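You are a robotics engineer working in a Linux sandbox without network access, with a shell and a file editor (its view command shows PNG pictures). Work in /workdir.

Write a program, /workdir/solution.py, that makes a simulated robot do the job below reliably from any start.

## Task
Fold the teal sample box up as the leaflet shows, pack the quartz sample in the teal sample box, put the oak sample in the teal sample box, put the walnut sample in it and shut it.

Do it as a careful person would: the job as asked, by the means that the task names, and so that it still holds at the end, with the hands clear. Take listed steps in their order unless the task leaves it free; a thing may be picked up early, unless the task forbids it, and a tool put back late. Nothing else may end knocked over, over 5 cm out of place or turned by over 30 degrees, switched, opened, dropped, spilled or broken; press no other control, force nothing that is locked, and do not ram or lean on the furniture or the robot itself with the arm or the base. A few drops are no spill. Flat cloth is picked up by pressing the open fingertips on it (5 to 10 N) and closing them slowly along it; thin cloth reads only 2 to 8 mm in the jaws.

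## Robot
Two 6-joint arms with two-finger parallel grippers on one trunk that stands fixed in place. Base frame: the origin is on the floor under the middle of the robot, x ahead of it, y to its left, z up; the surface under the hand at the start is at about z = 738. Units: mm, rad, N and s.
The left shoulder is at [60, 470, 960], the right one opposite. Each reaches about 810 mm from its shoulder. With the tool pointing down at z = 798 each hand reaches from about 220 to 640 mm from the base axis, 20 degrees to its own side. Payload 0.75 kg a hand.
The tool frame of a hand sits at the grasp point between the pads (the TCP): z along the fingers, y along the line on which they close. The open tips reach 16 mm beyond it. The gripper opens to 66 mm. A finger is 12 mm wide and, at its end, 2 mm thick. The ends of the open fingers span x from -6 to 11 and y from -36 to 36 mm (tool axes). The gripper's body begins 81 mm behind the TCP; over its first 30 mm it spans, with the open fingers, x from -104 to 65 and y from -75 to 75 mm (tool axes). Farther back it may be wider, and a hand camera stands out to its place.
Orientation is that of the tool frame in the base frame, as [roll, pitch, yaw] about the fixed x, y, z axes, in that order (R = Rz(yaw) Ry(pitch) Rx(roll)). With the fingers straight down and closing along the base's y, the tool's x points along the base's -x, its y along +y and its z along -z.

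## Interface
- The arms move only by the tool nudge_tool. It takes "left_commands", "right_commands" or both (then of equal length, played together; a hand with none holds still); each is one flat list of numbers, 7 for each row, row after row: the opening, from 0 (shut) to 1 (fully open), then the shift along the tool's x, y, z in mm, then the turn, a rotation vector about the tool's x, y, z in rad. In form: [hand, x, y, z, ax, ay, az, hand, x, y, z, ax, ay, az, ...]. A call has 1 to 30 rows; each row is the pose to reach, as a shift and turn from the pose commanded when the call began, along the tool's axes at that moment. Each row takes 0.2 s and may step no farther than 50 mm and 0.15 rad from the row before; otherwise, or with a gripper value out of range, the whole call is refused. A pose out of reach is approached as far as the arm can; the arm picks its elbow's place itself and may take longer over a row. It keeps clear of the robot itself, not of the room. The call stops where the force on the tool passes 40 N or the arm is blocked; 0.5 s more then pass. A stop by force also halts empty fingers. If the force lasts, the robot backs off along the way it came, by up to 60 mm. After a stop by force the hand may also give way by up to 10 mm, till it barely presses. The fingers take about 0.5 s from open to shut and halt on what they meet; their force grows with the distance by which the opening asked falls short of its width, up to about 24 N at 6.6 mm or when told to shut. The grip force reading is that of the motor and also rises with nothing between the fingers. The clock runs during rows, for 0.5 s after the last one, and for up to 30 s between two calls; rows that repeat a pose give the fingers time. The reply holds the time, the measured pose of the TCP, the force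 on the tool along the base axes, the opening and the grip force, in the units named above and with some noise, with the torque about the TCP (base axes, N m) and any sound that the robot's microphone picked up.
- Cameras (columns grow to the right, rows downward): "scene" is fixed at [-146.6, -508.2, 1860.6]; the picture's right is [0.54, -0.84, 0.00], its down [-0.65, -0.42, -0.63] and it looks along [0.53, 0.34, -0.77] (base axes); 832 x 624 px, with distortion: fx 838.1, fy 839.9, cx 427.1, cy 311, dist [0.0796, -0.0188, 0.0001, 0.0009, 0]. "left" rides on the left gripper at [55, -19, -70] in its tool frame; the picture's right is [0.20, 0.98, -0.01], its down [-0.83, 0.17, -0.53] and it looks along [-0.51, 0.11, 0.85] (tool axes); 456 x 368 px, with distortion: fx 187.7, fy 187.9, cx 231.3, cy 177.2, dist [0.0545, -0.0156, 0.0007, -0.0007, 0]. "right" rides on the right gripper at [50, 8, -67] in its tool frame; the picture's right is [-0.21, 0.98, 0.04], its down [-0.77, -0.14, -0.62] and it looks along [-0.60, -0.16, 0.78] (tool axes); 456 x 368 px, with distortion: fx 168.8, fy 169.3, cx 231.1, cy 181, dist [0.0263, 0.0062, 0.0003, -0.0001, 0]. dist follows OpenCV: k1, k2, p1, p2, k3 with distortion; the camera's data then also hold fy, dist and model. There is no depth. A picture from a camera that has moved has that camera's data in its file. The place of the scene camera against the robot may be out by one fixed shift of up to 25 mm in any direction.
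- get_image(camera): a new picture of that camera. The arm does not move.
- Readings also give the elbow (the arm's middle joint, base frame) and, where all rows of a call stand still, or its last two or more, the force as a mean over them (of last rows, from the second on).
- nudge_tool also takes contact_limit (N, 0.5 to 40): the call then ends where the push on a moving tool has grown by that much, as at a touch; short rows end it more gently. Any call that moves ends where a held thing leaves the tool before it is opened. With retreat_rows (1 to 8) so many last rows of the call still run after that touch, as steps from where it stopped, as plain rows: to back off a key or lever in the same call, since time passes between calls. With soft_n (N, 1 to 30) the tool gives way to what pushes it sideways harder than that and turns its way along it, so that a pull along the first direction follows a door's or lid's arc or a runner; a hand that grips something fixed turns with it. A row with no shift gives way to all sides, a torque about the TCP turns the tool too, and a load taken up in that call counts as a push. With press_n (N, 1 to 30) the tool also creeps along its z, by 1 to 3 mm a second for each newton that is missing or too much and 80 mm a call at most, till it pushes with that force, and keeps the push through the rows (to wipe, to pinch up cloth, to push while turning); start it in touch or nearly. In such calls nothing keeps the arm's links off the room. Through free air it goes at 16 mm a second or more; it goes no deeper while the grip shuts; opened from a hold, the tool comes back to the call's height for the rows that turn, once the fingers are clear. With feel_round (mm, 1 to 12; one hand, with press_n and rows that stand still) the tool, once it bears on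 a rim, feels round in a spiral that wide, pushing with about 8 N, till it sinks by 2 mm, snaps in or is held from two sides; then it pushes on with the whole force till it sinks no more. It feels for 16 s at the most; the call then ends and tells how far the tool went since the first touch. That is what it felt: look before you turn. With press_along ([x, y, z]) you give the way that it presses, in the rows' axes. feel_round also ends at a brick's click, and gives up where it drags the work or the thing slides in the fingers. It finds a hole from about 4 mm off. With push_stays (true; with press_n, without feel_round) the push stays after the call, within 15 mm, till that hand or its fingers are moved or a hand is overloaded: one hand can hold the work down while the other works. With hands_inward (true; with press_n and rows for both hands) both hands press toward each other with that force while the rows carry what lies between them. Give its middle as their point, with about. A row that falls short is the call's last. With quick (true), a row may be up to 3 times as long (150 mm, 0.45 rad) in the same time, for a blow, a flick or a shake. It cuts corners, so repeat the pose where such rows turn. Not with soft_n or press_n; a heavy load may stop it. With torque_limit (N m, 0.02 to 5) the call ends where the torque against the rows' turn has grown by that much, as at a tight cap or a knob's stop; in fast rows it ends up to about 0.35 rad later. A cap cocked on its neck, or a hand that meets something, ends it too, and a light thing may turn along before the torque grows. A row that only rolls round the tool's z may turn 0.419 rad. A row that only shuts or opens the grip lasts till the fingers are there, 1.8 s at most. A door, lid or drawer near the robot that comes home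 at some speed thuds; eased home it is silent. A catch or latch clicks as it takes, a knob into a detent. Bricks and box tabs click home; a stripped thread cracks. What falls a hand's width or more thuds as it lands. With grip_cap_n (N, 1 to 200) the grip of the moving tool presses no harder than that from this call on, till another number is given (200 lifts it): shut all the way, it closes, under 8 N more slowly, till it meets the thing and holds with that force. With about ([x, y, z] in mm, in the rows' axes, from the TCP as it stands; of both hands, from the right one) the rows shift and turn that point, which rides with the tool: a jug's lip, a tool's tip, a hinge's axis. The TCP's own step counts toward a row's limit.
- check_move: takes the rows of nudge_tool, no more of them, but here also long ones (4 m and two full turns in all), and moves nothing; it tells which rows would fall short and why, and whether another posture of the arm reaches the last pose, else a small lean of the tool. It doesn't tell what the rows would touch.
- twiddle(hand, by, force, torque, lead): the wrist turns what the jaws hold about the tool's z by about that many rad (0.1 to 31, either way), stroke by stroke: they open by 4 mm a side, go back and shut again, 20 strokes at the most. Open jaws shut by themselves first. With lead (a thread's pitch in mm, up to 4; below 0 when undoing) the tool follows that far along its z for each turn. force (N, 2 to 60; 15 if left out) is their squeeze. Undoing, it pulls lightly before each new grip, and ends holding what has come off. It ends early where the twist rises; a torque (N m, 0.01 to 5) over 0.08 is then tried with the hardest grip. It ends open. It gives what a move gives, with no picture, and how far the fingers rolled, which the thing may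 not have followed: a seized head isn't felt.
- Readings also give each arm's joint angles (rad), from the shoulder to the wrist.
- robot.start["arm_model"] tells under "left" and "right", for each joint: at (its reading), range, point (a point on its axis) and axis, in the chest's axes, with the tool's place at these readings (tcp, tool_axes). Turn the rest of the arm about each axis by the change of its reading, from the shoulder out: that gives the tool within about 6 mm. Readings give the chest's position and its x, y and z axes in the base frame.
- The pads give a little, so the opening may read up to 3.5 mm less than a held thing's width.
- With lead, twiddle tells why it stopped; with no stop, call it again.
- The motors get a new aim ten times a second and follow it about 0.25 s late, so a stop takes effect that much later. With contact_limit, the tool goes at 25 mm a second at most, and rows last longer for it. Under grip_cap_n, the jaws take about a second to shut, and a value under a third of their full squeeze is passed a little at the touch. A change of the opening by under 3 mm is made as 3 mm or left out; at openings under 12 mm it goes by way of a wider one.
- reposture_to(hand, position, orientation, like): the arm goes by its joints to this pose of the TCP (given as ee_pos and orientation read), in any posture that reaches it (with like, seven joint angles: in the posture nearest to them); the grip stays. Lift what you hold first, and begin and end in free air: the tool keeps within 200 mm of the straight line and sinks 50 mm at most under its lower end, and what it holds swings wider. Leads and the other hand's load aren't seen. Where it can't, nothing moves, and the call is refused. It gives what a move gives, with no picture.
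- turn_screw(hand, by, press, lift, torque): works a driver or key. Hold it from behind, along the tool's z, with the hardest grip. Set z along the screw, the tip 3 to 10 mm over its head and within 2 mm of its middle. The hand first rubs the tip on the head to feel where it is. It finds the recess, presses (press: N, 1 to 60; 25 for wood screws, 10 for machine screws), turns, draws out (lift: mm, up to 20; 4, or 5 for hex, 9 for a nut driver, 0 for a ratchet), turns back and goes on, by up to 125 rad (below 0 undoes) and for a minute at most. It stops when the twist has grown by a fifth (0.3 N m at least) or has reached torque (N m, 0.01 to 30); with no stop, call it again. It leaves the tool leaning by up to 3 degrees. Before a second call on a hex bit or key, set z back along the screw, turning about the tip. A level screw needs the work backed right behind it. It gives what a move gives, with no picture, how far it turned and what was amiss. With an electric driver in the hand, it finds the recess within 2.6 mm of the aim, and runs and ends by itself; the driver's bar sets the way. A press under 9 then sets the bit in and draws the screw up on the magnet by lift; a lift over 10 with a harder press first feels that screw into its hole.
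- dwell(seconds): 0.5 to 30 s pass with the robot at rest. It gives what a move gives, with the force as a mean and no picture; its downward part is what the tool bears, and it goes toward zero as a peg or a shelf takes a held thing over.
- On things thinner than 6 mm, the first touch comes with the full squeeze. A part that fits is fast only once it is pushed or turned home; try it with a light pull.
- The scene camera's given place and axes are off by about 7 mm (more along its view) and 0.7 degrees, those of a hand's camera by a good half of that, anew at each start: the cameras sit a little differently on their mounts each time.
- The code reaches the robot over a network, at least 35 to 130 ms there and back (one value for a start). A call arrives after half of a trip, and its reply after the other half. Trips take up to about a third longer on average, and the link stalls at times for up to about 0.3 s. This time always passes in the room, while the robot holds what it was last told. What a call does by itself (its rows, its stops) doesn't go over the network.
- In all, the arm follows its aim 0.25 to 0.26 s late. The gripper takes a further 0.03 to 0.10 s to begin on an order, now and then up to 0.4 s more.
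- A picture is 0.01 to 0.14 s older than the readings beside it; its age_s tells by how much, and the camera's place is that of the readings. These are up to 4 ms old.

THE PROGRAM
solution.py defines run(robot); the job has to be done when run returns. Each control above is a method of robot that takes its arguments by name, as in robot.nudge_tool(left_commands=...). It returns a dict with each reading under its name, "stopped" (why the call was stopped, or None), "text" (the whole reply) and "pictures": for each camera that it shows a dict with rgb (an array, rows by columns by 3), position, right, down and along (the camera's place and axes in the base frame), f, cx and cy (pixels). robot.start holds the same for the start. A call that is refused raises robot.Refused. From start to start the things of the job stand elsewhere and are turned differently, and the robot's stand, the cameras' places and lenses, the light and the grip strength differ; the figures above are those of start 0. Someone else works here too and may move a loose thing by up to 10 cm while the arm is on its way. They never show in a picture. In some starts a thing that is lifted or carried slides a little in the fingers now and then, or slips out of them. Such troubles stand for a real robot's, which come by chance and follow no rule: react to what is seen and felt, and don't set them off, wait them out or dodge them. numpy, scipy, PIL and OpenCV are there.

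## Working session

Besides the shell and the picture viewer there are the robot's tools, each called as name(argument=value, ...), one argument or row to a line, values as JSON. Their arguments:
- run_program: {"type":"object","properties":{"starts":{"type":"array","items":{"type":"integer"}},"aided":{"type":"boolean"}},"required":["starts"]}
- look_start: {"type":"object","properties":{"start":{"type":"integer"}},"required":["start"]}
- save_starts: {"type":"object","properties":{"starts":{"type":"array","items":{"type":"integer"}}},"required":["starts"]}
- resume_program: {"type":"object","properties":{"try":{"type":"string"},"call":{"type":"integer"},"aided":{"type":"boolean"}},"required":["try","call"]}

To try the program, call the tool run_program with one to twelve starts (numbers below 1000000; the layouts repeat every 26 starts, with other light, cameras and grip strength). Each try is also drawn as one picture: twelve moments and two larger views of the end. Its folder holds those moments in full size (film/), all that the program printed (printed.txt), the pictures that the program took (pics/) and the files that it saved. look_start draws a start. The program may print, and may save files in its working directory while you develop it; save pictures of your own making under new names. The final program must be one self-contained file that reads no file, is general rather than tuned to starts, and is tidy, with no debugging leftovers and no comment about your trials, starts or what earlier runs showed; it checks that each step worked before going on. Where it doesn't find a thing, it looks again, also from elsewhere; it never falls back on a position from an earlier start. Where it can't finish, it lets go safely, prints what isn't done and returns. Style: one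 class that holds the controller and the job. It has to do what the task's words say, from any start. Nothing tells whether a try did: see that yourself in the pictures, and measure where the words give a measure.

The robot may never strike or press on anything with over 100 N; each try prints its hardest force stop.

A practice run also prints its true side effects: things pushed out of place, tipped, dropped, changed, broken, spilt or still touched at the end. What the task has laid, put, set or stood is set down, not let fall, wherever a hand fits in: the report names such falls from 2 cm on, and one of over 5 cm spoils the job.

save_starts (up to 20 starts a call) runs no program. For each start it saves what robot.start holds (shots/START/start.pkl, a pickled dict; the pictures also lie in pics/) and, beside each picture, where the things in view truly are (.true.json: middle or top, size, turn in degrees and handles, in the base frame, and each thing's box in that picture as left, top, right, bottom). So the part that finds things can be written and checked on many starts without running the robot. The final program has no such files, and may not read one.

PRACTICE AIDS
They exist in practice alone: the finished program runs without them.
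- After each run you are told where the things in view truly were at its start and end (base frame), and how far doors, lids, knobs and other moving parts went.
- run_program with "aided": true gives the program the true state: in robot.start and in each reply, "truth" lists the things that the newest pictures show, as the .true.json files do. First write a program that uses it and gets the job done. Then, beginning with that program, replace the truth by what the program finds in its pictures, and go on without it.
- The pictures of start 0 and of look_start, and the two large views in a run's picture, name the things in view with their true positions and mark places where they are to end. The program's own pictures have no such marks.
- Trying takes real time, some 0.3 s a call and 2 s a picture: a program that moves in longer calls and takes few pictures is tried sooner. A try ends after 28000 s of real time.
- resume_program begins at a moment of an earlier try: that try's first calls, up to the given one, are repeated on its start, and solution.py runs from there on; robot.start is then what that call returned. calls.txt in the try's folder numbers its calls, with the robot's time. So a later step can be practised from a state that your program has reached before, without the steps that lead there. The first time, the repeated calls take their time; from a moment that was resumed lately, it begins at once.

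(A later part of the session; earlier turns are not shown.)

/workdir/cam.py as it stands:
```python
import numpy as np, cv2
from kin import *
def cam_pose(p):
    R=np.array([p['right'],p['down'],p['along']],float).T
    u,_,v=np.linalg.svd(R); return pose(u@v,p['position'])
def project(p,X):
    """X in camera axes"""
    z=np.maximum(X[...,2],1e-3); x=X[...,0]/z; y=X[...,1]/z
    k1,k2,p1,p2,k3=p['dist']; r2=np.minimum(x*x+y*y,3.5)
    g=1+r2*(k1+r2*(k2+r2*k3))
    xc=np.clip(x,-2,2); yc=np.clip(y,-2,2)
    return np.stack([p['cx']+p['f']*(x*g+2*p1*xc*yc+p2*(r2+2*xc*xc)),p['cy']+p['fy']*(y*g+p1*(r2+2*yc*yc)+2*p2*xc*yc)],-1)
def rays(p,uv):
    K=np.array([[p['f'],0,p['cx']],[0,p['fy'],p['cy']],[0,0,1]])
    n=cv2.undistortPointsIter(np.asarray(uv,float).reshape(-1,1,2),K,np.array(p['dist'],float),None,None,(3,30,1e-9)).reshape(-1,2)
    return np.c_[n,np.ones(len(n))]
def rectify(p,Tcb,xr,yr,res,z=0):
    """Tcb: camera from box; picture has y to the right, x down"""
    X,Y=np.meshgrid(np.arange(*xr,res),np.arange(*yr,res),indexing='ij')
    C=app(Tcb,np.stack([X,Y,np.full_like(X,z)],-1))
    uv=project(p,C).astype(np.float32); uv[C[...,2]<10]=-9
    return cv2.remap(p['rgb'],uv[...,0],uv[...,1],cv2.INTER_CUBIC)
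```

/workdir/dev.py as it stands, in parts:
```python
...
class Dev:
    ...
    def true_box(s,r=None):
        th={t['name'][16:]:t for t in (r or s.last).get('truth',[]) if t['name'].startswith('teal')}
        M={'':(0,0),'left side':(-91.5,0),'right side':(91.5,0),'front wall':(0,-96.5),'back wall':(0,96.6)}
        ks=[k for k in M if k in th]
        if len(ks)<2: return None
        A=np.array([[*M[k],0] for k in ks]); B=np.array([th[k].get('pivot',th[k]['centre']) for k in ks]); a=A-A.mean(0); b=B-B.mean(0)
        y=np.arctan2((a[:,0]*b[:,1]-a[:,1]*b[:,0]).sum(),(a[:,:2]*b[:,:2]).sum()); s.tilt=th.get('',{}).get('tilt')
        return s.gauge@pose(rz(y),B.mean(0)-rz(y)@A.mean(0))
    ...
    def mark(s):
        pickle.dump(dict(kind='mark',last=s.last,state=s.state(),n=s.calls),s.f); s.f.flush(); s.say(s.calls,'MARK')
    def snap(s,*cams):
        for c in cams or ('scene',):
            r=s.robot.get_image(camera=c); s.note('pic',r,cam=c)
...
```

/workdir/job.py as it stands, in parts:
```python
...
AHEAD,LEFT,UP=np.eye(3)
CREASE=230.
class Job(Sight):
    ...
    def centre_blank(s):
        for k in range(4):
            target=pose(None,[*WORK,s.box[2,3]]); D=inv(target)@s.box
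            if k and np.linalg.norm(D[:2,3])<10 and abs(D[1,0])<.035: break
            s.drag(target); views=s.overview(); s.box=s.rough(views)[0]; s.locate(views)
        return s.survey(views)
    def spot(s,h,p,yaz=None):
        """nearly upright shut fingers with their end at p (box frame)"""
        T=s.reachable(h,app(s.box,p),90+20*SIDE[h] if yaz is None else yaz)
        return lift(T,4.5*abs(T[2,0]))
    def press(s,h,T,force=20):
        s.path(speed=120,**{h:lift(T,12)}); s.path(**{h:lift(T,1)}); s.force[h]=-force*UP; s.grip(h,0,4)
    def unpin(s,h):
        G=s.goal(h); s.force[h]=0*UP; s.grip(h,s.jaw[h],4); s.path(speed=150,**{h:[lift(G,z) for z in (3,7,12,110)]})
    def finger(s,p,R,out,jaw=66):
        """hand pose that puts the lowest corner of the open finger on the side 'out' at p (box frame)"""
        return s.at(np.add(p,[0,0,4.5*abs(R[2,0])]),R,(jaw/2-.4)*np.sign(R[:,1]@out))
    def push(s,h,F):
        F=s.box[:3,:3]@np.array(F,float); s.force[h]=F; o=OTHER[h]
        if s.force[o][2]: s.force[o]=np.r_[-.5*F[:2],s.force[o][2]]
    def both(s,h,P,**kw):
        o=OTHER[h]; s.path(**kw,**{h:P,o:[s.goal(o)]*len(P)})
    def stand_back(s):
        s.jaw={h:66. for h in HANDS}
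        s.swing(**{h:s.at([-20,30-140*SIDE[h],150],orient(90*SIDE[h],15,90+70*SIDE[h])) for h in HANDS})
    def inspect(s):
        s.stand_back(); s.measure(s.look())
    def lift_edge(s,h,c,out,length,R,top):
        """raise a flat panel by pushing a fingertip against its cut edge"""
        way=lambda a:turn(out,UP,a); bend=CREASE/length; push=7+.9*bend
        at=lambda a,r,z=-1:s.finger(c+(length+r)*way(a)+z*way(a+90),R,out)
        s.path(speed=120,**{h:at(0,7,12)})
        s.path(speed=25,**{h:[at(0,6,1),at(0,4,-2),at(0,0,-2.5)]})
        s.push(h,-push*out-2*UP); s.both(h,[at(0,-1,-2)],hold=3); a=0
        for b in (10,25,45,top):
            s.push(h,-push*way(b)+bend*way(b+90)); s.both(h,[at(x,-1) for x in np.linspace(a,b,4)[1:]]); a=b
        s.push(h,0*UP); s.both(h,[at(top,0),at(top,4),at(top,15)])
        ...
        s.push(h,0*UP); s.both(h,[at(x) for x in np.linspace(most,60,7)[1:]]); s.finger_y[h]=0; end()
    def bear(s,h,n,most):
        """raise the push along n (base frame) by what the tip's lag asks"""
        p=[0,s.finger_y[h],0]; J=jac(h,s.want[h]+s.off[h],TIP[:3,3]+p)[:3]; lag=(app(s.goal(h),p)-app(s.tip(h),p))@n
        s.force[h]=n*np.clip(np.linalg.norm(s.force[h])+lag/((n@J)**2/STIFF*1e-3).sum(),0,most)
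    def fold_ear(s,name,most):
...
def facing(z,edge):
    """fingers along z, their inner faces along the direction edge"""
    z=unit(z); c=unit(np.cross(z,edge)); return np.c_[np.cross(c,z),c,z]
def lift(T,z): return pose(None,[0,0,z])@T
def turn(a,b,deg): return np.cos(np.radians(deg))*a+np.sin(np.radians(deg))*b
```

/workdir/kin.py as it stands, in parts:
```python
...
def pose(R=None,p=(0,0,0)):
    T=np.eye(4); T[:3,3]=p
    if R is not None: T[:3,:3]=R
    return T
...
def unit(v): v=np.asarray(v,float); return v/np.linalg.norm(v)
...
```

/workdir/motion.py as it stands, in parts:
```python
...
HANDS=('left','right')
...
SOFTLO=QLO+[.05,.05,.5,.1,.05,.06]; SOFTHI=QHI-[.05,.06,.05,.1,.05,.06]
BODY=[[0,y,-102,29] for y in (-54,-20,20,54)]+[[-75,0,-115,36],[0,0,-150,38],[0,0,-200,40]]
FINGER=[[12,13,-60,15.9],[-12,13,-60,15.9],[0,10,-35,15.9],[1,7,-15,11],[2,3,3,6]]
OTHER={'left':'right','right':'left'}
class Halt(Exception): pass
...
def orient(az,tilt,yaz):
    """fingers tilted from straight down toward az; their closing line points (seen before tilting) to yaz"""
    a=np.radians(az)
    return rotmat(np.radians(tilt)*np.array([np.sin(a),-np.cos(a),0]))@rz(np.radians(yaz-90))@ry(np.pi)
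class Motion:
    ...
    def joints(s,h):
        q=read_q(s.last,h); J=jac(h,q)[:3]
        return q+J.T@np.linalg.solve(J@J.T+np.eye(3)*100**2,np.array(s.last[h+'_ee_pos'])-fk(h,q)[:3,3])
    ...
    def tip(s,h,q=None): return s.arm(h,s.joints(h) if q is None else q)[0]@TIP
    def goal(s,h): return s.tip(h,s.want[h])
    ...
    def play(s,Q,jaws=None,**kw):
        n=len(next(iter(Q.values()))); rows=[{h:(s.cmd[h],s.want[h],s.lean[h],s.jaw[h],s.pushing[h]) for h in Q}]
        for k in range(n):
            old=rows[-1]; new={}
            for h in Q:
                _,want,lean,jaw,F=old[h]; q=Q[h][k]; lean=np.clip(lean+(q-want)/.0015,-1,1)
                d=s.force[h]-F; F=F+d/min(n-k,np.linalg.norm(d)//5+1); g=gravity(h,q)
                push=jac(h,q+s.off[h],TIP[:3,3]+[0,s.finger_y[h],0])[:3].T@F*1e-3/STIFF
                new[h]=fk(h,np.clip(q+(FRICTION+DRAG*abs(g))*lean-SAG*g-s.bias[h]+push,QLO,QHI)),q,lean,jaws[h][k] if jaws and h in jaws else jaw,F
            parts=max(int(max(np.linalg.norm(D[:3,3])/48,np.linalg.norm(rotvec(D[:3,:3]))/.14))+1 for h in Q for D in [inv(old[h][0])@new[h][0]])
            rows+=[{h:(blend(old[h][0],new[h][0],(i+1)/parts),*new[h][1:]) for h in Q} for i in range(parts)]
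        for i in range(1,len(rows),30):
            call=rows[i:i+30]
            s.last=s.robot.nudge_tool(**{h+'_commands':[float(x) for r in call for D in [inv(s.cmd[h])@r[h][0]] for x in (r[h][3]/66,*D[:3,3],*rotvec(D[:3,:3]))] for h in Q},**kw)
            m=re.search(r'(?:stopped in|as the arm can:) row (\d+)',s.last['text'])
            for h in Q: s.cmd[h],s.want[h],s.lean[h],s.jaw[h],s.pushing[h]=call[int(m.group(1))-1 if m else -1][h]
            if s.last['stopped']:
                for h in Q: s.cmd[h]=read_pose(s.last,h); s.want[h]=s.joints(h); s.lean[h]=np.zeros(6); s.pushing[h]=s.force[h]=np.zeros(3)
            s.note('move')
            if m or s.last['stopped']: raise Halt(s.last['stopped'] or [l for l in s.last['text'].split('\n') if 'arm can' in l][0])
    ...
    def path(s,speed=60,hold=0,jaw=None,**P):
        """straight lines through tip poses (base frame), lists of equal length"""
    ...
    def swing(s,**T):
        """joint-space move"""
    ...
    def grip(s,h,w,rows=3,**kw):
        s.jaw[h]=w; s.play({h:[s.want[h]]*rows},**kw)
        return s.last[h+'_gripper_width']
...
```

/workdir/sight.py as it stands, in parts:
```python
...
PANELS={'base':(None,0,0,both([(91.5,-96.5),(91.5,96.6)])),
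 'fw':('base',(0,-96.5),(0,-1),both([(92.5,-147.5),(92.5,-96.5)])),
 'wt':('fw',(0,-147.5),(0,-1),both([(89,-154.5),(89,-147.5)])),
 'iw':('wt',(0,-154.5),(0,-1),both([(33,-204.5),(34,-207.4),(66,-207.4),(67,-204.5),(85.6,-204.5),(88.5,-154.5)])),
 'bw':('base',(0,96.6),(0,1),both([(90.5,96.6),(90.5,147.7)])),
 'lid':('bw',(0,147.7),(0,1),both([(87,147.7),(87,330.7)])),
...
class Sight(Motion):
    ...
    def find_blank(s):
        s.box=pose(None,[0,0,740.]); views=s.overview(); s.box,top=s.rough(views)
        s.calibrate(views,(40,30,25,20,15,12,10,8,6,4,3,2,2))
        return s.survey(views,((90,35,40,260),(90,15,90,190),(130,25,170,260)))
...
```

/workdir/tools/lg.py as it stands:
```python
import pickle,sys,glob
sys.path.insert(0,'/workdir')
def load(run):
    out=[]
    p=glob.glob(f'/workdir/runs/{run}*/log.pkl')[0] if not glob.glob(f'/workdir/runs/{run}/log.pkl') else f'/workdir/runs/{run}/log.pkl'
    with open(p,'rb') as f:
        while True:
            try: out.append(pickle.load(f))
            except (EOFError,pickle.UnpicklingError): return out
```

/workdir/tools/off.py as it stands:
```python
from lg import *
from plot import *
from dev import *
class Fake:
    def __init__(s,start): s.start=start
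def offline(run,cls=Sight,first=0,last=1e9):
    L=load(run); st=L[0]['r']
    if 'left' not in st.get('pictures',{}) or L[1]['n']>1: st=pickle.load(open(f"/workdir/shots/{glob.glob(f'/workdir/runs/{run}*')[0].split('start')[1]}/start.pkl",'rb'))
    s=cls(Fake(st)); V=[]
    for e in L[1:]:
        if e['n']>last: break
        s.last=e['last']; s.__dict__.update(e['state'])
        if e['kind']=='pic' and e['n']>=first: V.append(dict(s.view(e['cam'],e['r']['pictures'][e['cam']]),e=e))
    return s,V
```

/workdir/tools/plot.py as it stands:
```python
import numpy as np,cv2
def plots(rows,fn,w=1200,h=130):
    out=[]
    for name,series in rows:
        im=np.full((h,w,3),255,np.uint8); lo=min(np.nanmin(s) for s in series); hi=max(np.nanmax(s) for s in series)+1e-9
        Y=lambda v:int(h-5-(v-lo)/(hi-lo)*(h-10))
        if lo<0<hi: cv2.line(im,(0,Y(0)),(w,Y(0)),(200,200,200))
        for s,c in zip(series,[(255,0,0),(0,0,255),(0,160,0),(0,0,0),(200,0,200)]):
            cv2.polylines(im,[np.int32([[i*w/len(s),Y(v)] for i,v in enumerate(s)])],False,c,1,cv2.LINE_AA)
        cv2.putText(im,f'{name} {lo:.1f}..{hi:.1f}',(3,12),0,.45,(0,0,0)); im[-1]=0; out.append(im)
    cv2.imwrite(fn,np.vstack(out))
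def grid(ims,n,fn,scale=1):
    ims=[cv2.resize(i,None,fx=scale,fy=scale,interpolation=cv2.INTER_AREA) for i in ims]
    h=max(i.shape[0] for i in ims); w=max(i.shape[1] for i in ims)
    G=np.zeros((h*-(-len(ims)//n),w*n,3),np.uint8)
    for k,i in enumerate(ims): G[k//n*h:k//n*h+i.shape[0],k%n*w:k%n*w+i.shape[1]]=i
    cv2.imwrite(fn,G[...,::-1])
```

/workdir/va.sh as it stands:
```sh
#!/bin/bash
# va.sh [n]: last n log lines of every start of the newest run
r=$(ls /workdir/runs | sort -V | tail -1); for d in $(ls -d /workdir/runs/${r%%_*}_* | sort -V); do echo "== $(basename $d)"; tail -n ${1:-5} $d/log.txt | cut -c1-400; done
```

```bash
cd /workdir && python3 - <<'E'
t=open('/workdir/job.py').read()
a=t.index("    def lift_edge("); b=t.index("    def bear(")
t=t[:a]+'''    def meet_edge(s,h,at,out,push):
        """set a fingertip on the table against a panel's cut edge; gives how far it lies from where it was sent"""
        s.path(speed=120,**{h:at(7,12)}); s.path(speed=25,**{h:[at(6,1),at(4,-2),at(0,-2.5)]})
        s.push(h,-push*out-2*UP); s.both(h,[at(-1,-2)],hold=3)
        return pose(None,s.tip(h)[:3,3]-s.goal(h)[:3,3])
    def fold_flat(s,name,h,along,z0,z1,pin,most):
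        """fold a panel that lies on the table up and far over, so that it stays upright"""
        _,c,out,P=PANELS[name]; out=np.array([*out,0.]); edge=abs(np.cross(out,UP)); c=np.array([*c,0.])+along*edge; o=OTHER[h]
        length=(np.array(P)@out[:2]).max()-c@out; way=lambda a:turn(out,UP,a); s.tag=name; bend=CREASE/length
        hand=lambda a:facing(unit(z0)+min(a/80,1)*(unit(z1)-unit(z0)),edge*SIDE[h])
        def begin(T):
            s.jaw={h:66.,o:0.}; P=s.spot(o,[*pin,1.5],90+75*SIDE[h]); s.swing(**{o:lift(P,80),h:lift(T,70)}); s.press(o,P)
        def end():
            s.path(speed=120,**{h:lift(s.goal(h),70)}); s.unpin(o); s.inspect()
        poke=lambda a,r,z:s.finger(c+(length+r)*way(a)+z*way(a+90),hand(0),out)
        def at(a,extra=0):
            R=hand(a); d=unit(unit(edge*(R[:,2]@edge)-R[:,2])+.07*out); E=c+length*way(a)-1.5*way(a+90)
            return s.finger(E+extra*out-(d*min(12,(E[2]+2)/d[2]) if d@way(a+90)>0 else 12*way(a)),R,out)
        s.finger_y[h]=32.6*np.sign(hand(0)[:,1]@out)
        for k in range(4):
            if s.fold[name]>4: break
            begin(poke(0,7,0)); D=s.meet_edge(h,lambda r,z:poke(0,r,z),out,11)
            s.push(h,-10*out+1.5*UP); s.both(h,[D@poke(a,-1,-2) for a in (8,16,24,33)],speed=40)
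            s.push(h,0*UP); s.both(h,[D@poke(33,r,-2) for r in (3,10,20)]); end()
        else: raise Halt(name+' stays flat')
        a=s.fold[name]; begin(at(a,8)); s.path(speed=120,**{h:lift(at(a,8),12)}); s.path(speed=25,**{h:[at(a,8),at(a,-2)]})
        s.push(h,-3*out); s.both(h,[at(a,-2)],hold=1)
        for b in (a+25,90,125,most):
            s.push(h,bend*way(b+80)-3*out*(b<70)); s.both(h,[at(x,-2*(b<70)) for x in np.linspace(a,b,5)[1:]]); a=b
        for k in range(3):
            s.bear(h,s.box[:3,:3]@way(a+90),16); s.grip(h,66,5)
        s.push(h,0*UP); s.both(h,[at(x) for x in np.linspace(most,60,7)[1:]]); s.finger_y[h]=0; end()
'''+t[b:]
t=t.replace("-.5*F[:2]","-.7*F[:2]")
t=t.replace("orient(90*SIDE[h],15,90+70*SIDE[h])","orient(90*SIDE[h],35,90-75*SIDE[h])").replace("30-140*SIDE[h]","30-125*SIDE[h]")
open('/workdir/job.py','w').write(t)
t=open('/workdir/motion.py').read()
t=t.replace("[-75,0,-115,36]","[-77,0,-115,40]").replace("                for h in Q: s.cmd[h]=read_pose","                for h in HANDS: s.cmd[h]=read_pose")
open('/workdir/motion.py','w').write(t)
E
python3 -c "
from job import *
for h in HANDS: print(h,orient(0,0,90+75*SIDE[OTHER[h]])[:,0].round(2),orient(90*SIDE[h],35,90-75*SIDE[h])[:,0].round(2))"
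cat > solution.py <<'E'
import sys; sys.path.insert(0,'/workdir')
from dev import *
@guarded
def run(s):
    s.quiet=True; s.find_blank(); s.centre_blank(); s.snap('scene'); s.gauge=s.box@inv(s.true_box()); s.mark(); s.quiet=2
    s.fold_flat('Rs','right',-60,(-.3,.75,-.59),(0,.6,-.8),(-50,-25),156); s.mark()
    s.fold_flat('Ls','right',-60,(.4,.6,-.65),(0,.5,-.85),(50,-25),156); s.mark()
    s.fold_ear('Rfe',158); s.mark()
    s.fold_ear('Lfe',158); s.mark()
E
```

```text
left [-0.26 -0.97 -0.  ] [-0.26 -0.79  0.55]
right [-0.26  0.97 -0.  ] [-0.26  0.79  0.55]
```

run_program(
  starts=[1,19,3],
  aided=true,
)

```text
start 1: the program ran to its end; ended at 235 s after 171 calls; force stops 0; side effects: none; picture: runs/034_start1/film.png
truly, at the start (base frame, mm): teal sample box middle [433.0, 4.0, 744.0], turned 10.0 degrees; quartz sample middle [353.0, -285.0, 752.0], turned 177.0 degrees; teal sample box inside top [433.0, 6.0, 745.0], turned 10.0 degrees; oak sample middle [490.0, -388.0, 752.0], turned 115.0 degrees; walnut sample middle [369.0, -420.0, 752.0], turned -111.0 degrees; teal sample box left side middle [317.0, -16.0, 744.0], turned to 0.0 degrees (shut 90.0, open 0.0); teal sample box left back ear middle [296.0, 104.0, 744.0], turned to 0.0 degrees (shut 90.0, open 0.0); teal sample box back wall middle [412.0, 125.0, 744.0], turned to -0.0 degrees (shut 90.0, open 0.0); teal sample box left front ear middle [339.0, -137.0, 744.0], turned to -0.0 degrees (shut 90.0, open 0.0); teal sample box front wall middle [454.0, -116.0, 744.0], turned to -0.0 degrees (shut 90.0, open 0.0); teal sample box right side middle [548.0, 25.0, 744.0], turned to 0.0 degrees (shut 90.0, open 0.0); teal sample box wall top middle [459.0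, -145.0, 744.0], turned to -0.0 degrees (shut 90.0, open 0.0); teal sample box right back ear middle [527.0, 144.0, 744.0], turned to 0.0 degrees (shut 90.0, open 0.0); teal sample box left lid wing middle [285.0, 225.0, 744.0], turned to 0.0 degrees (shut 90.0, open 0.0); teal sample box lid middle [391.0, 240.0, 744.0], turned to 0.0 degrees (shut 90.0, open 0.0); teal sample box inner wall middle [464.0, -173.0, 744.0], turned to 0.0 degrees (shut 90.0, open 0.0)
truly, at the end (base frame, mm): teal sample box middle [420.0, -14.0, 744.0], turned 0.0 degrees; quartz sample middle [353.0, -285.0, 752.0], turned 177.0 degrees; teal sample box inside top [420.0, -12.0, 745.0], turned 0.0 degrees; oak sample middle [490.0, -388.0, 752.0], turned 115.0 degrees; walnut sample middle [369.0, -420.0, 752.0], turned -111.0 degrees; teal sample box front wall middle [419.0, -136.0, 744.0], turned to 0.1 degrees (shut 90.0, open 0.0); teal sample box wall top middle [419.0, -165.0, 744.0], turned to 0.1 degrees (shut 90.0, open 0.0); teal sample box back wall middle [421.0, 109.0, 744.0], turned to 0.0 degrees (shut 90.0, open 0.0); teal sample box inner wall middle [419.0, -193.0, 744.0], turned to -0.0 degrees (shut 90.0, open 0.0); teal sample box lid middle [422.0, 226.0, 744.0], turned to -0.0 degrees (shut 90.0, open 0.0); teal sample box left front ear middle [303.0, -135.0, 750.0], turned to 0.1 degrees (shut 90.0, open 0.0); teal sample box right front ear middle [525.0, -134.0, 769.0], turned to -24.5 degrees (shut 90.0, open 0.0); teal sample box left back ear middle [305.0, 109.0, 750.0], turned to 0.1 degrees (shut 90.0, open 0.0); teal sample box right back ear middle [527.0, 104.0, 769.0], turned to -26.5 degrees (shut 90.0, open 0.0); teal sample box left lid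 wing middle [315.0, 230.0, 744.0], turned to 0.1 degrees (shut 90.0, open 0.0); teal sample box right side middle [513.0, -14.0, 770.0], turned to 86.2 degrees (shut 90.0, open 0.0)
truly, parts that move: teal sample box left side turns from 90 (shut) to 0 (open) degrees: 0 at the start, 0 to 36.1 on the way, 13.8 at the end; teal sample box left back ear turns from 90 (shut) to 0 (open) degrees: 0 at the start, 0 to 0.1 on the way, 0.1 at the end; teal sample box back wall turns from 90 (shut) to 0 (open) degrees: -0 at the start, -0 to -0 on the way, 0 at the end; teal sample box left front ear turns from 90 (shut) to 0 (open) degrees: -0 at the start, -0 to 0.1 on the way, 0.1 at the end; teal sample box front wall turns from 90 (shut) to 0 (open) degrees: -0 at the start, -0 to 0.1 on the way, 0.1 at the end; teal sample box right side turns from 90 (shut) to 0 (open) degrees: 0 at the start, 0 to 154.4 on the way, 86.2 at the end; teal sample box wall top turns from 90 (shut) to 0 (open) degrees: -0 at the start, -0 to 0.1 on the way, 0.1 at the end; teal sample box right back ear turns from 90 (shut) to 0 (open) degrees: 0 at the start, -57.1 to 0 on the way, -26.5 at the end

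start 19: the program ran to its end; ended at 261 s after 175 calls; force stops 0; side effects: none; picture: runs/034_start19/film.png
truly, at the start (base frame, mm): teal sample box middle [288.0, -67.0, 750.0], turned 15.0 degrees; quartz sample middle [581.0, -213.0, 759.0], turned -159.0 degrees; teal sample box inside top [288.0, -65.0, 752.0], turned 15.0 degrees; oak sample middle [245.0, -330.0, 759.0], turned 161.0 degrees; walnut sample middle [474.0, -443.0, 759.0], turned 27.0 degrees; teal sample box right side middle [402.0, -37.0, 750.0], turned to 0.0 degrees (shut 90.0, open 0.0); teal sample box right back ear middle [370.0, 81.0, 750.0], turned to 0.0 degrees (shut 90.0, open 0.0); teal sample box back wall middle [257.0, 51.0, 750.0], turned to -0.0 degrees (shut 90.0, open 0.0); teal sample box right front ear middle [433.0, -156.0, 750.0], turned to -0.0 degrees (shut 90.0, open 0.0); teal sample box front wall middle [319.0, -185.0, 750.0], turned to -0.0 degrees (shut 90.0, open 0.0); teal sample box left side middle [175.0, -97.0, 750.0], turned to 0.0 degrees (shut 90.0, open 0.0); teal sample box right lid wing middle [330.0, 195.0, 750.0], turned to 0.0 degrees (shut 90.0, open 0.0); teal sample box wall top middle [327.0, -213.0, 750.0], turned to -0.0 degrees (shut 90.0, open 0.0); teal sample box lid middle [227.0, 165.0, 750.0], turned to 0.0 degrees (shut 90.0, open 0.0); teal sample box inner wall middle [334.0, -241.0, 750.0], turned to 0.0 degrees (shut 90.0, open 0.0); teal sample box left front ear middle [206.0, -215.0, 750.0], turned to -0.0 degrees (shut 90.0, open 0.0)
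truly, at the end (base frame, mm): teal sample box middle [393.0, -6.0, 750.0], turned -4.0 degrees; quartz sample middle [581.0, -213.0, 759.0], turned -159.0 degrees; teal sample box inside top [393.0, -4.0, 752.0], turned -4.0 degrees; oak sample middle [245.0, -330.0, 759.0], turned 161.0 degrees; walnut sample middle [474.0, -443.0, 759.0], turned 27.0 degrees; teal sample box front wall middle [384.0, -128.0, 750.0], turned to 0.0 degrees (shut 90.0, open 0.0); teal sample box wall top middle [382.0, -156.0, 750.0], turned to 0.2 degrees (shut 90.0, open 0.0); teal sample box back wall middle [403.0, 116.0, 750.0], turned to -0.0 degrees (shut 90.0, open 0.0); teal sample box inner wall middle [379.0, -185.0, 751.0], turned to -0.0 degrees (shut 90.0, open 0.0); teal sample box lid middle [412.0, 233.0, 750.0], turned to 0.0 degrees (shut 90.0, open 0.0); teal sample box left front ear middle [267.0, -119.0, 750.0], turned to 0.0 degrees (shut 90.0, open 0.0); teal sample box right back ear middle [507.0, 105.0, 775.0], turned to -24.3 degrees (shut 90.0, open 0.0); teal sample box left back ear middle [286.0, 125.0, 750.0], turned to 0.1 degrees (shut 90.0, open 0.0); teal sample box left lid wing middle [305.0, 245.0, 750.0], turned to 0.1 degrees (shut 90.0, open 0.0); teal sample box right side middle [486.0, -13.0, 776.0], turned to 86.1 degrees (shut 90.0, open 0.0); teal sample box left side middle [276.0, 3.0, 750.0], turned to 0.0 degrees (shut 90.0, open 0.0)
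truly, parts that move: teal sample box right side turns from 90 (shut) to 0 (open) degrees: 0 at the start, 0 to 153.6 on the way, 86.1 at the end; teal sample box right back ear turns from 90 (shut) to 0 (open) degrees: 0 at the start, -54.2 to 0 on the way, -24.3 at the end; teal sample box back wall turns from 90 (shut) to 0 (open) degrees: -0 at the start, -0 to -0 on the way, -0 at the end; teal sample box right front ear turns from 90 (shut) to 0 (open) degrees: -0 at the start, -50.9 to -0 on the way, -23.1 at the end; teal sample box front wall turns from 90 (shut) to 0 (open) degrees: -0 at the start, -0 to 0.1 on the way, 0 at the end; teal sample box left side turns from 90 (shut) to 0 (open) degrees: 0 at the start, 0 to 0 on the way, 0 at the end; teal sample box right lid wing turns from 90 (shut) to 0 (open) degrees: 0 at the start, 0 to 0.1 on the way, 0 at the end; teal sample box wall top turns from 90 (shut) to 0 (open) degrees: -0 at the start, -0 to 0.2 on the way, 0.2 at the end

start 3: the program ran to its end; ended at 256 s after 183 calls; force stops 0; side effects: none; picture: runs/034_start3/film.png
truly, at the start (base frame, mm): teal sample box middle [519.0, -188.0, 743.0], turned -6.0 degrees; quartz sample middle [475.0, -613.0, 751.0], turned -165.0 degrees; teal sample box inside top [520.0, -186.0, 744.0], turned -6.0 degrees; oak sample middle [483.0, -448.0, 751.0], turned -161.0 degrees; walnut sample middle [234.0, -670.0, 751.0], turned 19.0 degrees; teal sample box left back ear middle [415.0, -55.0, 743.0], turned to 0.0 degrees (shut 90.0, open 0.0); teal sample box left side middle [403.0, -176.0, 743.0], turned to 0.0 degrees (shut 90.0, open 0.0); teal sample box left lid wing middle [437.0, 64.0, 743.0], turned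 to 0.0 degrees (shut 90.0, open 0.0); teal sample box back wall middle [532.0, -66.0, 743.0], turned to -0.0 degrees (shut 90.0, open 0.0); teal sample box left front ear middle [391.0, -298.0, 743.0], turned to -0.0 degrees (shut 90.0, open 0.0); teal sample box lid middle [543.0, 50.0, 743.0], turned to 0.0 degrees (shut 90.0, open 0.0); teal sample box inner wall middle [502.0, -367.0, 743.0], turned to 0.0 degrees (shut 90.0, open 0.0); teal sample box wall top middle [505.0, -338.0, 743.0], turned to -0.0 degrees (shut 90.0, open 0.0); teal sample box front wall middle [507.0, -310.0, 743.0], turned to -0.0 degrees (shut 90.0, open 0.0); teal sample box lid flap middle [554.0, 162.0, 743.0], turned to 0.0 degrees (shut 90.0, open 0.0); teal sample box right back ear middle [648.0, -78.0, 743.0], turned to 0.0 degrees (shut 90.0, open 0.0)
truly, at the end (base frame, mm): teal sample box middle [412.0, -4.0, 743.0], turned -5.0 degrees; quartz sample middle [475.0, -613.0, 751.0], turned -165.0 degrees; teal sample box inside top [412.0, -2.0, 744.0], turned -5.0 degrees; oak sample middle [483.0, -448.0, 751.0], turned -161.0 degrees; walnut sample middle [234.0, -670.0, 751.0], turned 19.0 degrees; teal sample box front wall middle [401.0, -126.0, 743.0], turned to 0.0 degrees (shut 90.0, open 0.0); teal sample box wall top middle [399.0, -155.0, 743.0], turned to 0.1 degrees (shut 90.0, open 0.0); teal sample box back wall middle [422.0, 118.0, 743.0], turned to -0.0 degrees (shut 90.0, open 0.0); teal sample box inner wall middle [397.0, -183.0, 743.0], turned to -0.0 degrees (shut 90.0, open 0.0); teal sample box lid middle [432.0, 234.0, 743.0], turned to -0.0 degrees (shut 90.0, open 0.0); teal sample box right front ear middle [506.0, -133.0, 767.0], turned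 to -23.4 degrees (shut 90.0, open 0.0); teal sample box right back ear middle [527.0, 106.0, 767.0], turned to -24.6 degrees (shut 90.0, open 0.0); teal sample box left front ear middle [285.0, -116.0, 743.0], turned to 0.0 degrees (shut 90.0, open 0.0); teal sample box left back ear middle [305.0, 127.0, 743.0], turned to 0.0 degrees (shut 90.0, open 0.0); teal sample box left lid wing middle [325.0, 247.0, 743.0], turned to 0.0 degrees (shut 90.0, open 0.0); teal sample box right side middle [505.0, -12.0, 768.0], turned to 85.5 degrees (shut 90.0, open 0.0)
truly, parts that move: teal sample box left back ear turns from 90 (shut) to 0 (open) degrees: 0 at the start, 0 to 0 on the way, 0 at the end; teal sample box left side turns from 90 (shut) to 0 (open) degrees: 0 at the start, 0 to 0 on the way, 0 at the end; teal sample box left lid wing turns from 90 (shut) to 0 (open) degrees: 0 at the start, 0 to 0 on the way, 0 at the end; teal sample box back wall turns from 90 (shut) to 0 (open) degrees: -0 at the start, -0 to -0 on the way, -0 at the end; teal sample box left front ear turns from 90 (shut) to 0 (open) degrees: -0 at the start, -0 to 0.1 on the way, 0 at the end; teal sample box lid turns from 90 (shut) to 0 (open) degrees: 0 at the start, 0 to 0 on the way, -0 at the end; teal sample box inner wall turns from 90 (shut) to 0 (open) degrees: 0 at the start, 0 to 0 on the way, -0 at the end; teal sample box wall top turns from 90 (shut) to 0 (open) degrees: -0 at the start, -0 to 0.1 on the way, 0.1 at the end
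```

```bash
cd /workdir && ./va.sh 45
```

```text
== 034_start1
68 MARK
69 Rs L(-51 -26 80.3|-1 -1 -2|w0 F13) R(122 -59 87.2|2 1 -1|w66 F16) bx=0 by=0 bz=0
76 Rs L(-54 -27 2.1|-4 -2 -1|w0 F26) R(102 -73 46.2|-2 -7 0|w66 F6) Rs=30 bx=-3 by=-2
77 Rs L(-55 -25 2.2|-5 -0 -1|w0 F21) R(124 -68 53.6|2 -2 -4|w66 F11) Rs=10
   fold {'Rs': 10} box [416.9  -2.2 740.6] -0.5
85 Rs L(-51 -25 80.2|-1 -0 -2|w0 F14) R(116 -60 83.0|1 0 -1|w66 F15) bx=-0 by=-0
92 Rs R(102 -65 34.0|5 -5 7|w66 F21) Rs=34
93 Rs R(66 -64 48.1|6 -4 6|w66 F12) Rs=83
94 Rs R(39 -63 40.7|1 -3 5|w66 F10) Rs=121
95 Rs R(32 -61 29.9|8 -1 10|w66 F17) Rfe=-7 Rs=139 Rbe=-7
96 Rs R(29 -61 27.2|6 -1 7|w66 F18) Rfe=-23 Rs=145 Rbe=-23
97 Rs R(28 -61 25.1|4 -1 5|w66 F19) Rfe=-37 Rs=150 Rbe=-37
98 Rs R(26 -62 22.6|2 -2 3|w66 F19) Rfe=-53 Rs=154 Rbe=-57
99 Rs R(86 -61 37.7|2 -1 -0|w66 F10) Rfe=-24 Rs=86 Rbe=-26
   fold {'Rs': 86, 'Rfe': -24, 'Rbe': -26} box [417.1  -3.4 740.6] -0.8
106 MARK
113 Ls L(46 -20 2.9|-4 5 -1|w0 F30) R(-79 -67 24.9|34 -7 7|w66 F1) bx=-4 by=4
117 Ls L(49 -24 3.8|-1 1 0|w0 F15) bx=-1 by=-0
   fold {'Rs': 86, 'Rfe': -24, 'Rbe': -26} box [416.6  -3.8 740.6] -0.6
125 Ls L(50 -24 4.1|0 1 1|w0 F7) bx=1
129 Ls L(47 -20 2.9|-3 5 -1|w0 F28) R(-82 -71 21.7|31 -11 4|w66 F3) bx=-1
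133 Ls L(50 -24 4.1|0 1 0|w0 F11) R(-89 -71 132.2|4 0 1|w66 F6) bx=2 by=-3
   fold {'Rs': 86, 'Rfe': -24, 'Rbe': -26} box [418.7  -6.7 740.6] 0.0
139 Ls L(50 -26 82.0|-0 -1 -1|w0 F13) R(-121 -59 90.4|1 1 1|w66 F8) bx=0 by=0
145 Ls L(45 -20 2.8|-5 5 -1|w0 F26) R(-116 -57 18.1|-2 3 1|w66 F29) bx=-2 by=3
146 Ls L(45 -19 3.1|-5 6 -1|w0 F30) R(-80 -61 57.6|29 -4 12|w66 F9) by=5
149 Ls L(50 -24 4.0|-0 1 0|w0 F10) bx=3 by=-0
   fold {'Ls': 2, 'Rs': 86, 'Rfe': -24, 'Rbe': -26} box [422.2  -7.8 740.6] 0.2
155 Ls L(51 -26 81.1|1 -1 -2|w0 F14) R(-121 -59 89.5|0 1 0|w66 F8) bx=-0
158 Ls L(49 -21 3.2|-1 4 -0|w0 F24) bx=-2 by=3
160 Ls R(-118 -58 21.1|-4 2 4|w66 F33) Ls=3
161 Ls L(47 -18 3.1|-3 7 -1|w0 F29) R(-118 -57 21.5|-4 3 4|w66 F24) by=5
162 Ls R(-109 -57 48.3|2 -0 -1|w66 F9) Ls=36
163 Ls R(-129 -55 62.7|-1 2 2|w66 F8) Ls=14
165 Ls L(51 -24 4.0|1 1 0|w0 F13) bx=2 by=0
   fold {'Ls': 14, 'Rs': 86, 'Rfe': -24, 'Rbe': -26} box [423.7  -7.6 740.6] 0.6
9999 EXC Halt('Ls stays flat') [('run', 7), ('fold_flat', 82)]
== 034_start3
80 MARK
81 Rs L(-50 -26 81.2|-0 -1 -1|w0 F14) R(122 -60 86.7|2 0 -1|w66 F16) bx=-0 by=-0
88 Rs L(-55 -25 0.1|-5 -0 -3|w0 F23) R(70 -48 46.7|-35 19 1|w66 F16) Rs=6 bx=-4 by=-3 byaw=-3
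   fold {'Rs': 6} box [415.8  -6.7 742.1] -4.1
97 Rs L(-51 -25 80.9|-1 0 -1|w0 F14) R(118 -60 84.6|0 -0 -0|w66 F13) bx=0 by=0 byaw=0
104 Rs R(105 -63 33.3|6 -3 8|w66 F20) Rs=29
105 Rs R(67 -64 49.6|6 -4 8|w66 F12) Rs=82
106 Rs R(37 -61 40.4|-0 -1 5|w66 F10) Rs=122
107 Rs R(31 -60 29.1|7 0 9|w66 F13) Rfe=-7 Rs=139 Rbe=-7
108 Rs R(28 -60 26.3|4 -0 6|w66 F14) Rfe=-22 Rs=145 Rbe=-22
109 Rs R(27 -60 25.1|3 0 5|w66 F18) Rfe=-30 Rs=148 Rbe=-30
110 Rs L(-53 -24 0.0|-3 1 -3|w0 F23) R(24 -61 21.8|1 -1 2|w66 F17) Rfe=-53 Rs=154 Rbe=-55
111 Rs R(86 -62 37.6|2 -2 -0|w66 F10) Rfe=-23 Rs=86 Rbe=-25
   fold {'Rs': 86, 'Rfe': -23, 'Rbe': -25} box [414.4  -7.3 742.1] -4.9
118 MARK
123 Ls R(-120 -60 32.1|1 0 1|w66 F6) by=2
125 Ls L(43 -21 0.9|-7 4 -3|w0 F29) R(-78 -72 19.2|36 -12 2|w66 F2) bx=-5 by=4
129 Ls L(47 -25 1.8|-3 0 -2|w0 F6) bx=-1 by=0
   fold {'Rs': 86, 'Rfe': -23, 'Rbe': -25} box [413.1  -6.8 742.1] -4.8
138 Ls L(46 -22 1.0|-4 3 -3|w0 F23) by=2
141 Ls L(43 -20 1.0|-7 5 -3|w0 F29) R(-76 -72 20.6|38 -12 3|w66 F2) bx=-5
145 Ls L(47 -24 1.4|-3 1 -2|w0 F10) bx=-2 by=0
   fold {'Rs': 86, 'Rfe': -23, 'Rbe': -25} box [411.4  -6.7 742.1] -5.0
157 Ls L(43 -21 0.8|-7 4 -3|w0 F33) R(-75 -72 20.0|39 -12 2|w66 F3) bx=-4 by=4
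161 Ls L(46 -25 1.6|-4 0 -2|w0 F10) bx=-1 by=0
   fold {'Rs': 86, 'Rfe': -23, 'Rbe': -25} box [410.4  -6.5 742.1] -5.1
170 Ls L(46 -23 0.9|-4 2 -3|w0 F25) by=2
173 Ls L(42 -21 0.7|-8 4 -3|w0 F29) R(-74 -72 20.6|39 -12 3|w66 F3) bx=-6 by=5
177 Ls L(47 -26 1.5|-3 -1 -2|w0 F3) bx=-2 by=1
   fold {'Rs': 86, 'Rfe': -23, 'Rbe': -25} box [408.4  -5.4 742.1] -5.1
9999 EXC Halt('Ls stays flat') [('run', 7), ('fold_flat', 82)]
== 034_start19
56 MARK
57 Rs L(-49 -26 81.6|1 -1 -0|w0 F14) R(121 -61 88.1|1 -1 0|w66 F16) bx=0 bz=0
63 Rs L(-52 -25 0.7|-2 -0 -2|w0 F29) R(111 -67 19.2|-2 -7 3|w66 F10) bx=-2 by=-1
64 Rs L(-55 -26 0.2|-5 -1 -3|w0 F27) R(66 -46 48.6|-38 21 2|w66 F17) bx=-6 by=-4 byaw=-3
   fold {} box [407.1  -6.3 748.7] -2.9
73 Rs L(-50 -25 81.3|0 -0 -1|w0 F14) R(121 -61 88.1|1 -1 0|w66 F14) bx=-0 by=0 byaw=-0
79 Rs L(-51 -24 0.5|-1 1 -2|w0 F26) R(113 -66 22.0|0 -6 6|w66 F26) Rs=4
80 Rs R(90 -62 49.6|-16 3 0|w66 F19) Rs=50 bx=-3 by=-2
81 Rs R(125 -67 61.7|1 -1 1|w66 F12) Rs=21
   fold {'Rs': 21} box [404.4  -8.3 748.7] -4.4
89 Rs L(-49 -26 80.6|1 -1 -1|w0 F11) R(113 -61 90.6|1 -1 1|w66 F11) bx=-0 by=0
95 Rs R(104 -61 25.1|2 -1 6|w66 F16) Rs=27
96 Rs R(89 -62 38.7|-1 -2 6|w66 F16) Rs=52
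97 Rs R(61 -63 44.1|1 -3 2|w66 F14) Rs=89
98 Rs R(38 -63 37.5|0 -3 2|w66 F12) Rs=125
99 Rs R(33 -62 29.3|10 -2 9|w66 F14) Rfe=-6 Rs=138 Rbe=-6
100 Rs R(31 -62 26.7|7 -2 7|w66 F15) Rfe=-21 Rs=144 Rbe=-21
101 Rs R(30 -62 24.8|6 -2 5|w66 F18) Rfe=-32 Rs=148 Rbe=-32
102 Rs R(28 -62 22.2|4 -2 2|w66 F21) Rfe=-51 Rs=154 Rbe=-54
103 Rs R(86 -61 38.5|2 -1 1|w66 F9) Rfe=-23 Rs=86 Rbe=-24
   fold {'Rs': 86, 'Rfe': -23, 'Rbe': -24} box [404.   -8.4 748.7] -4.7
110 MARK
117 Ls L(44 -20 1.4|-6 5 -2|w0 F27) R(-74 -70 21.0|40 -10 3|w66 F4) bx=-4 by=3
121 Ls L(48 -25 2.3|-2 -0 -1|w0 F4) bx=-0 by=-1
   fold {'Rs': 86, 'Rfe': -23, 'Rbe': -24} box [403.8  -9.4 748.7] -4.7
130 Ls L(47 -22 1.6|-3 3 -2|w0 F22) bx=-2 by=3
133 Ls L(44 -20 1.3|-6 5 -2|w0 F29) R(-74 -69 21.9|40 -9 4|w66 F4) bx=-6 by=5
137 Ls L(47 -25 2.5|-3 0 -1|w0 F4) bx=-2 by=1
   fold {'Rs': 86, 'Rfe': -23, 'Rbe': -24} box [402.1  -8.6 748.7] -4.7
149 Ls L(45 -21 1.4|-5 4 -2|w0 F28) R(-73 -70 21.7|41 -10 4|w66 F5) bx=-4 by=3
153 Ls L(48 -25 1.7|-2 -0 -2|w0 F11) bx=-1 by=0
   fold {'Rs': 86, 'Rfe': -23, 'Rbe': -24} box [401.1  -8.3 748.7] -4.7
165 Ls L(45 -21 1.2|-5 4 -2|w0 F28) R(-74 -69 20.8|39 -9 3|w66 F4) bx=-4 by=3
169 Ls L(48 -25 2.2|-2 -0 -1|w0 F5) bx=-1 by=-0
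   fold {'Rs': 86, 'Rfe': -23, 'Rbe': -24} box [399.6  -8.4 748.7] -4.7
9999 EXC Halt('Ls stays flat') [('run', 7), ('fold_flat', 82)]
```

```bash
cd /workdir/tools && cat > cc.py <<'E'
from off import *
# cc.py run hand a b : lowest corners of both fingers in box frame, joints
run,h,a,b=sys.argv[1:5]; L=load(run); s,_=offline(run,Job,first=1e9,last=0)
for e in L[1:]:
    if e['kind']=='move' and int(a)<=e['n']<=int(b):
        s.last=e['last']; s.__dict__.update(e['state']); T=inv(s.box)@s.tip(h); w=s.last[h+'_gripper_width']/2-.4
        print(e['n'],*[app(T,[-4.5*np.sign(T[2,0]),k*w,0]) for k in (1,-1)],'z',T[:3,2]*100,'q',(s.joints(h)*57.3).round().astype(int),'F',np.array(s.last[h+'_ft_force']))
E
python3 cc.py 034_start3 right 119 126; python3 cc.py 034_start3 right 85 88;  python3 cc.py 034_start19 right 61 64; python3 cc.py 034_start1 right 159 162
```

```text
119 [-90.1 -65.  102.3] [-145.4  -64.7   68.7] z [ 41.3  61.6 -67.1] q [ 66  19 128  35 -19 109] F [2.3 1.5 2.2]
120 [-90.7 -64.5 102.7] [-145.8  -64.5   68.8] z [ 41.2  61.8 -67. ] q [ 67  19 128  34 -19 109] F [1.1 1.4 1.4]
121 [-90.7 -64.5 102.7] [-145.8  -64.5   68.8] z [ 41.2  61.8 -67. ] q [ 67  19 128  34 -19 109] F [0.2 1.5 1.8]
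122 [-91.2 -64.4 102.7] [-146.3  -64.5   68.7] z [ 41.1  61.8 -67. ] q [ 67  19 129  34 -19 109] F [1.4 2.5 1.6]
123 [-88.4 -58.2  39. ] [-149.7  -68.9   21.3] z [ 16.3  48.5 -85.9] q [ 60  27 118  33   5 106] F [-3.8 -3.6  3.3]
124 [-81.3 -57.5  24.5] [-142.   -70.6    6.5] z [ 15.   48.9 -85.9] q [ 59  30 117  53   5  83] F [ 0.8 -0.3  1.6]
125 [-46.3 -71.8  28.4] [-106.5  -80.1    6.2] z [ 24.5  47.8 -84.3] q [ 56  30 117  54   0  82] F [-1.6 -0.3 -0.1]
126 [-11.6 -85.1  76.5] [-64.  -79.6  38.9] z [ 52.5  54.5 -65.3] q [ 57  27 124  30 -23 110] F [ 3.6  6.1 -5.4]
85 [149.1 -66.2  12.2] [ 90.2 -61.6  38.6] z [-21.8  75.4 -62. ] q [ 26  67  47  54  66 108] F [3.  0.6 1.8]
86 [148.8 -67.5   2.3] [ 89.4 -62.   27.4] z [-19.9  74.6 -63.5] q [ 26  67  49  53  64 107] F [13.3  6.3  3. ]
87 [140.2 -71.8   2.2] [ 81.  -68.5  29.1] z [-24.6  73.6 -63.1] q [ 25  67  49  53  67 106] F [13.2  1.2  4.4]
88 [ 96.6 -48.4  27.8] [ 40.5 -54.   59.7] z [-39.8  71.5 -57.5] q [ 28  66  49  54  76 107] F [12.7  8.1 -6.4]
61 [149.2 -64.5  14. ] [ 89.9 -60.4  40.7] z [-22.4  75.5 -61.6] q [ 25  67  45  56  72 111] F [1.7 0.1 2.2]
62 [145.7 -66.2   2.5] [ 86.5 -60.4  29.2] z [-21.7  73.5 -64.2] q [ 26  67  47  55  70 111] F [5.2 2.8 5.5]
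63 [138.7 -71.5   2.6] [ 79.6 -68.7  30. ] z [-25.7  73.5 -62.8] q [ 25  67  48  56  73 109] F [ 8.7 -0.4  5.6]
64 [ 92.7 -46.2  29.5] [ 36.4 -52.1  61.8] z [-40.4  71.2 -57.4] q [ 28  64  49  57  80 110] F [14.1  8.1 -5.8]
159 [-92.  -57.8  45.5] [-147.3  -69.    12.9] z [ 29.1  63.7 -71.4] q [ 55  28 128 -20 -19 143] F [0.3 1.2 2.2]
160 [-87.8 -59.7  33.7] [-145.4  -63.8    3.4] z [ 31.4  65.4 -68.8] q [ 55  31 128 -15 -24 145] F [-10.7 -18.5  25.4]
161 [-87.7 -58.2  34.6] [-144.7  -62.3    3.3] z [ 32.8  65.5 -68.1] q [ 56  31 128 -13 -24 142] F [-14.5  -9.7  15.8]
162 [-78.9 -59.6  61.9] [-135.6  -61.5   29.8] z [ 35.9  64.7 -67.3] q [ 55  26 128 -10 -21 141] F [-4.1  1.9 -7.6]
```

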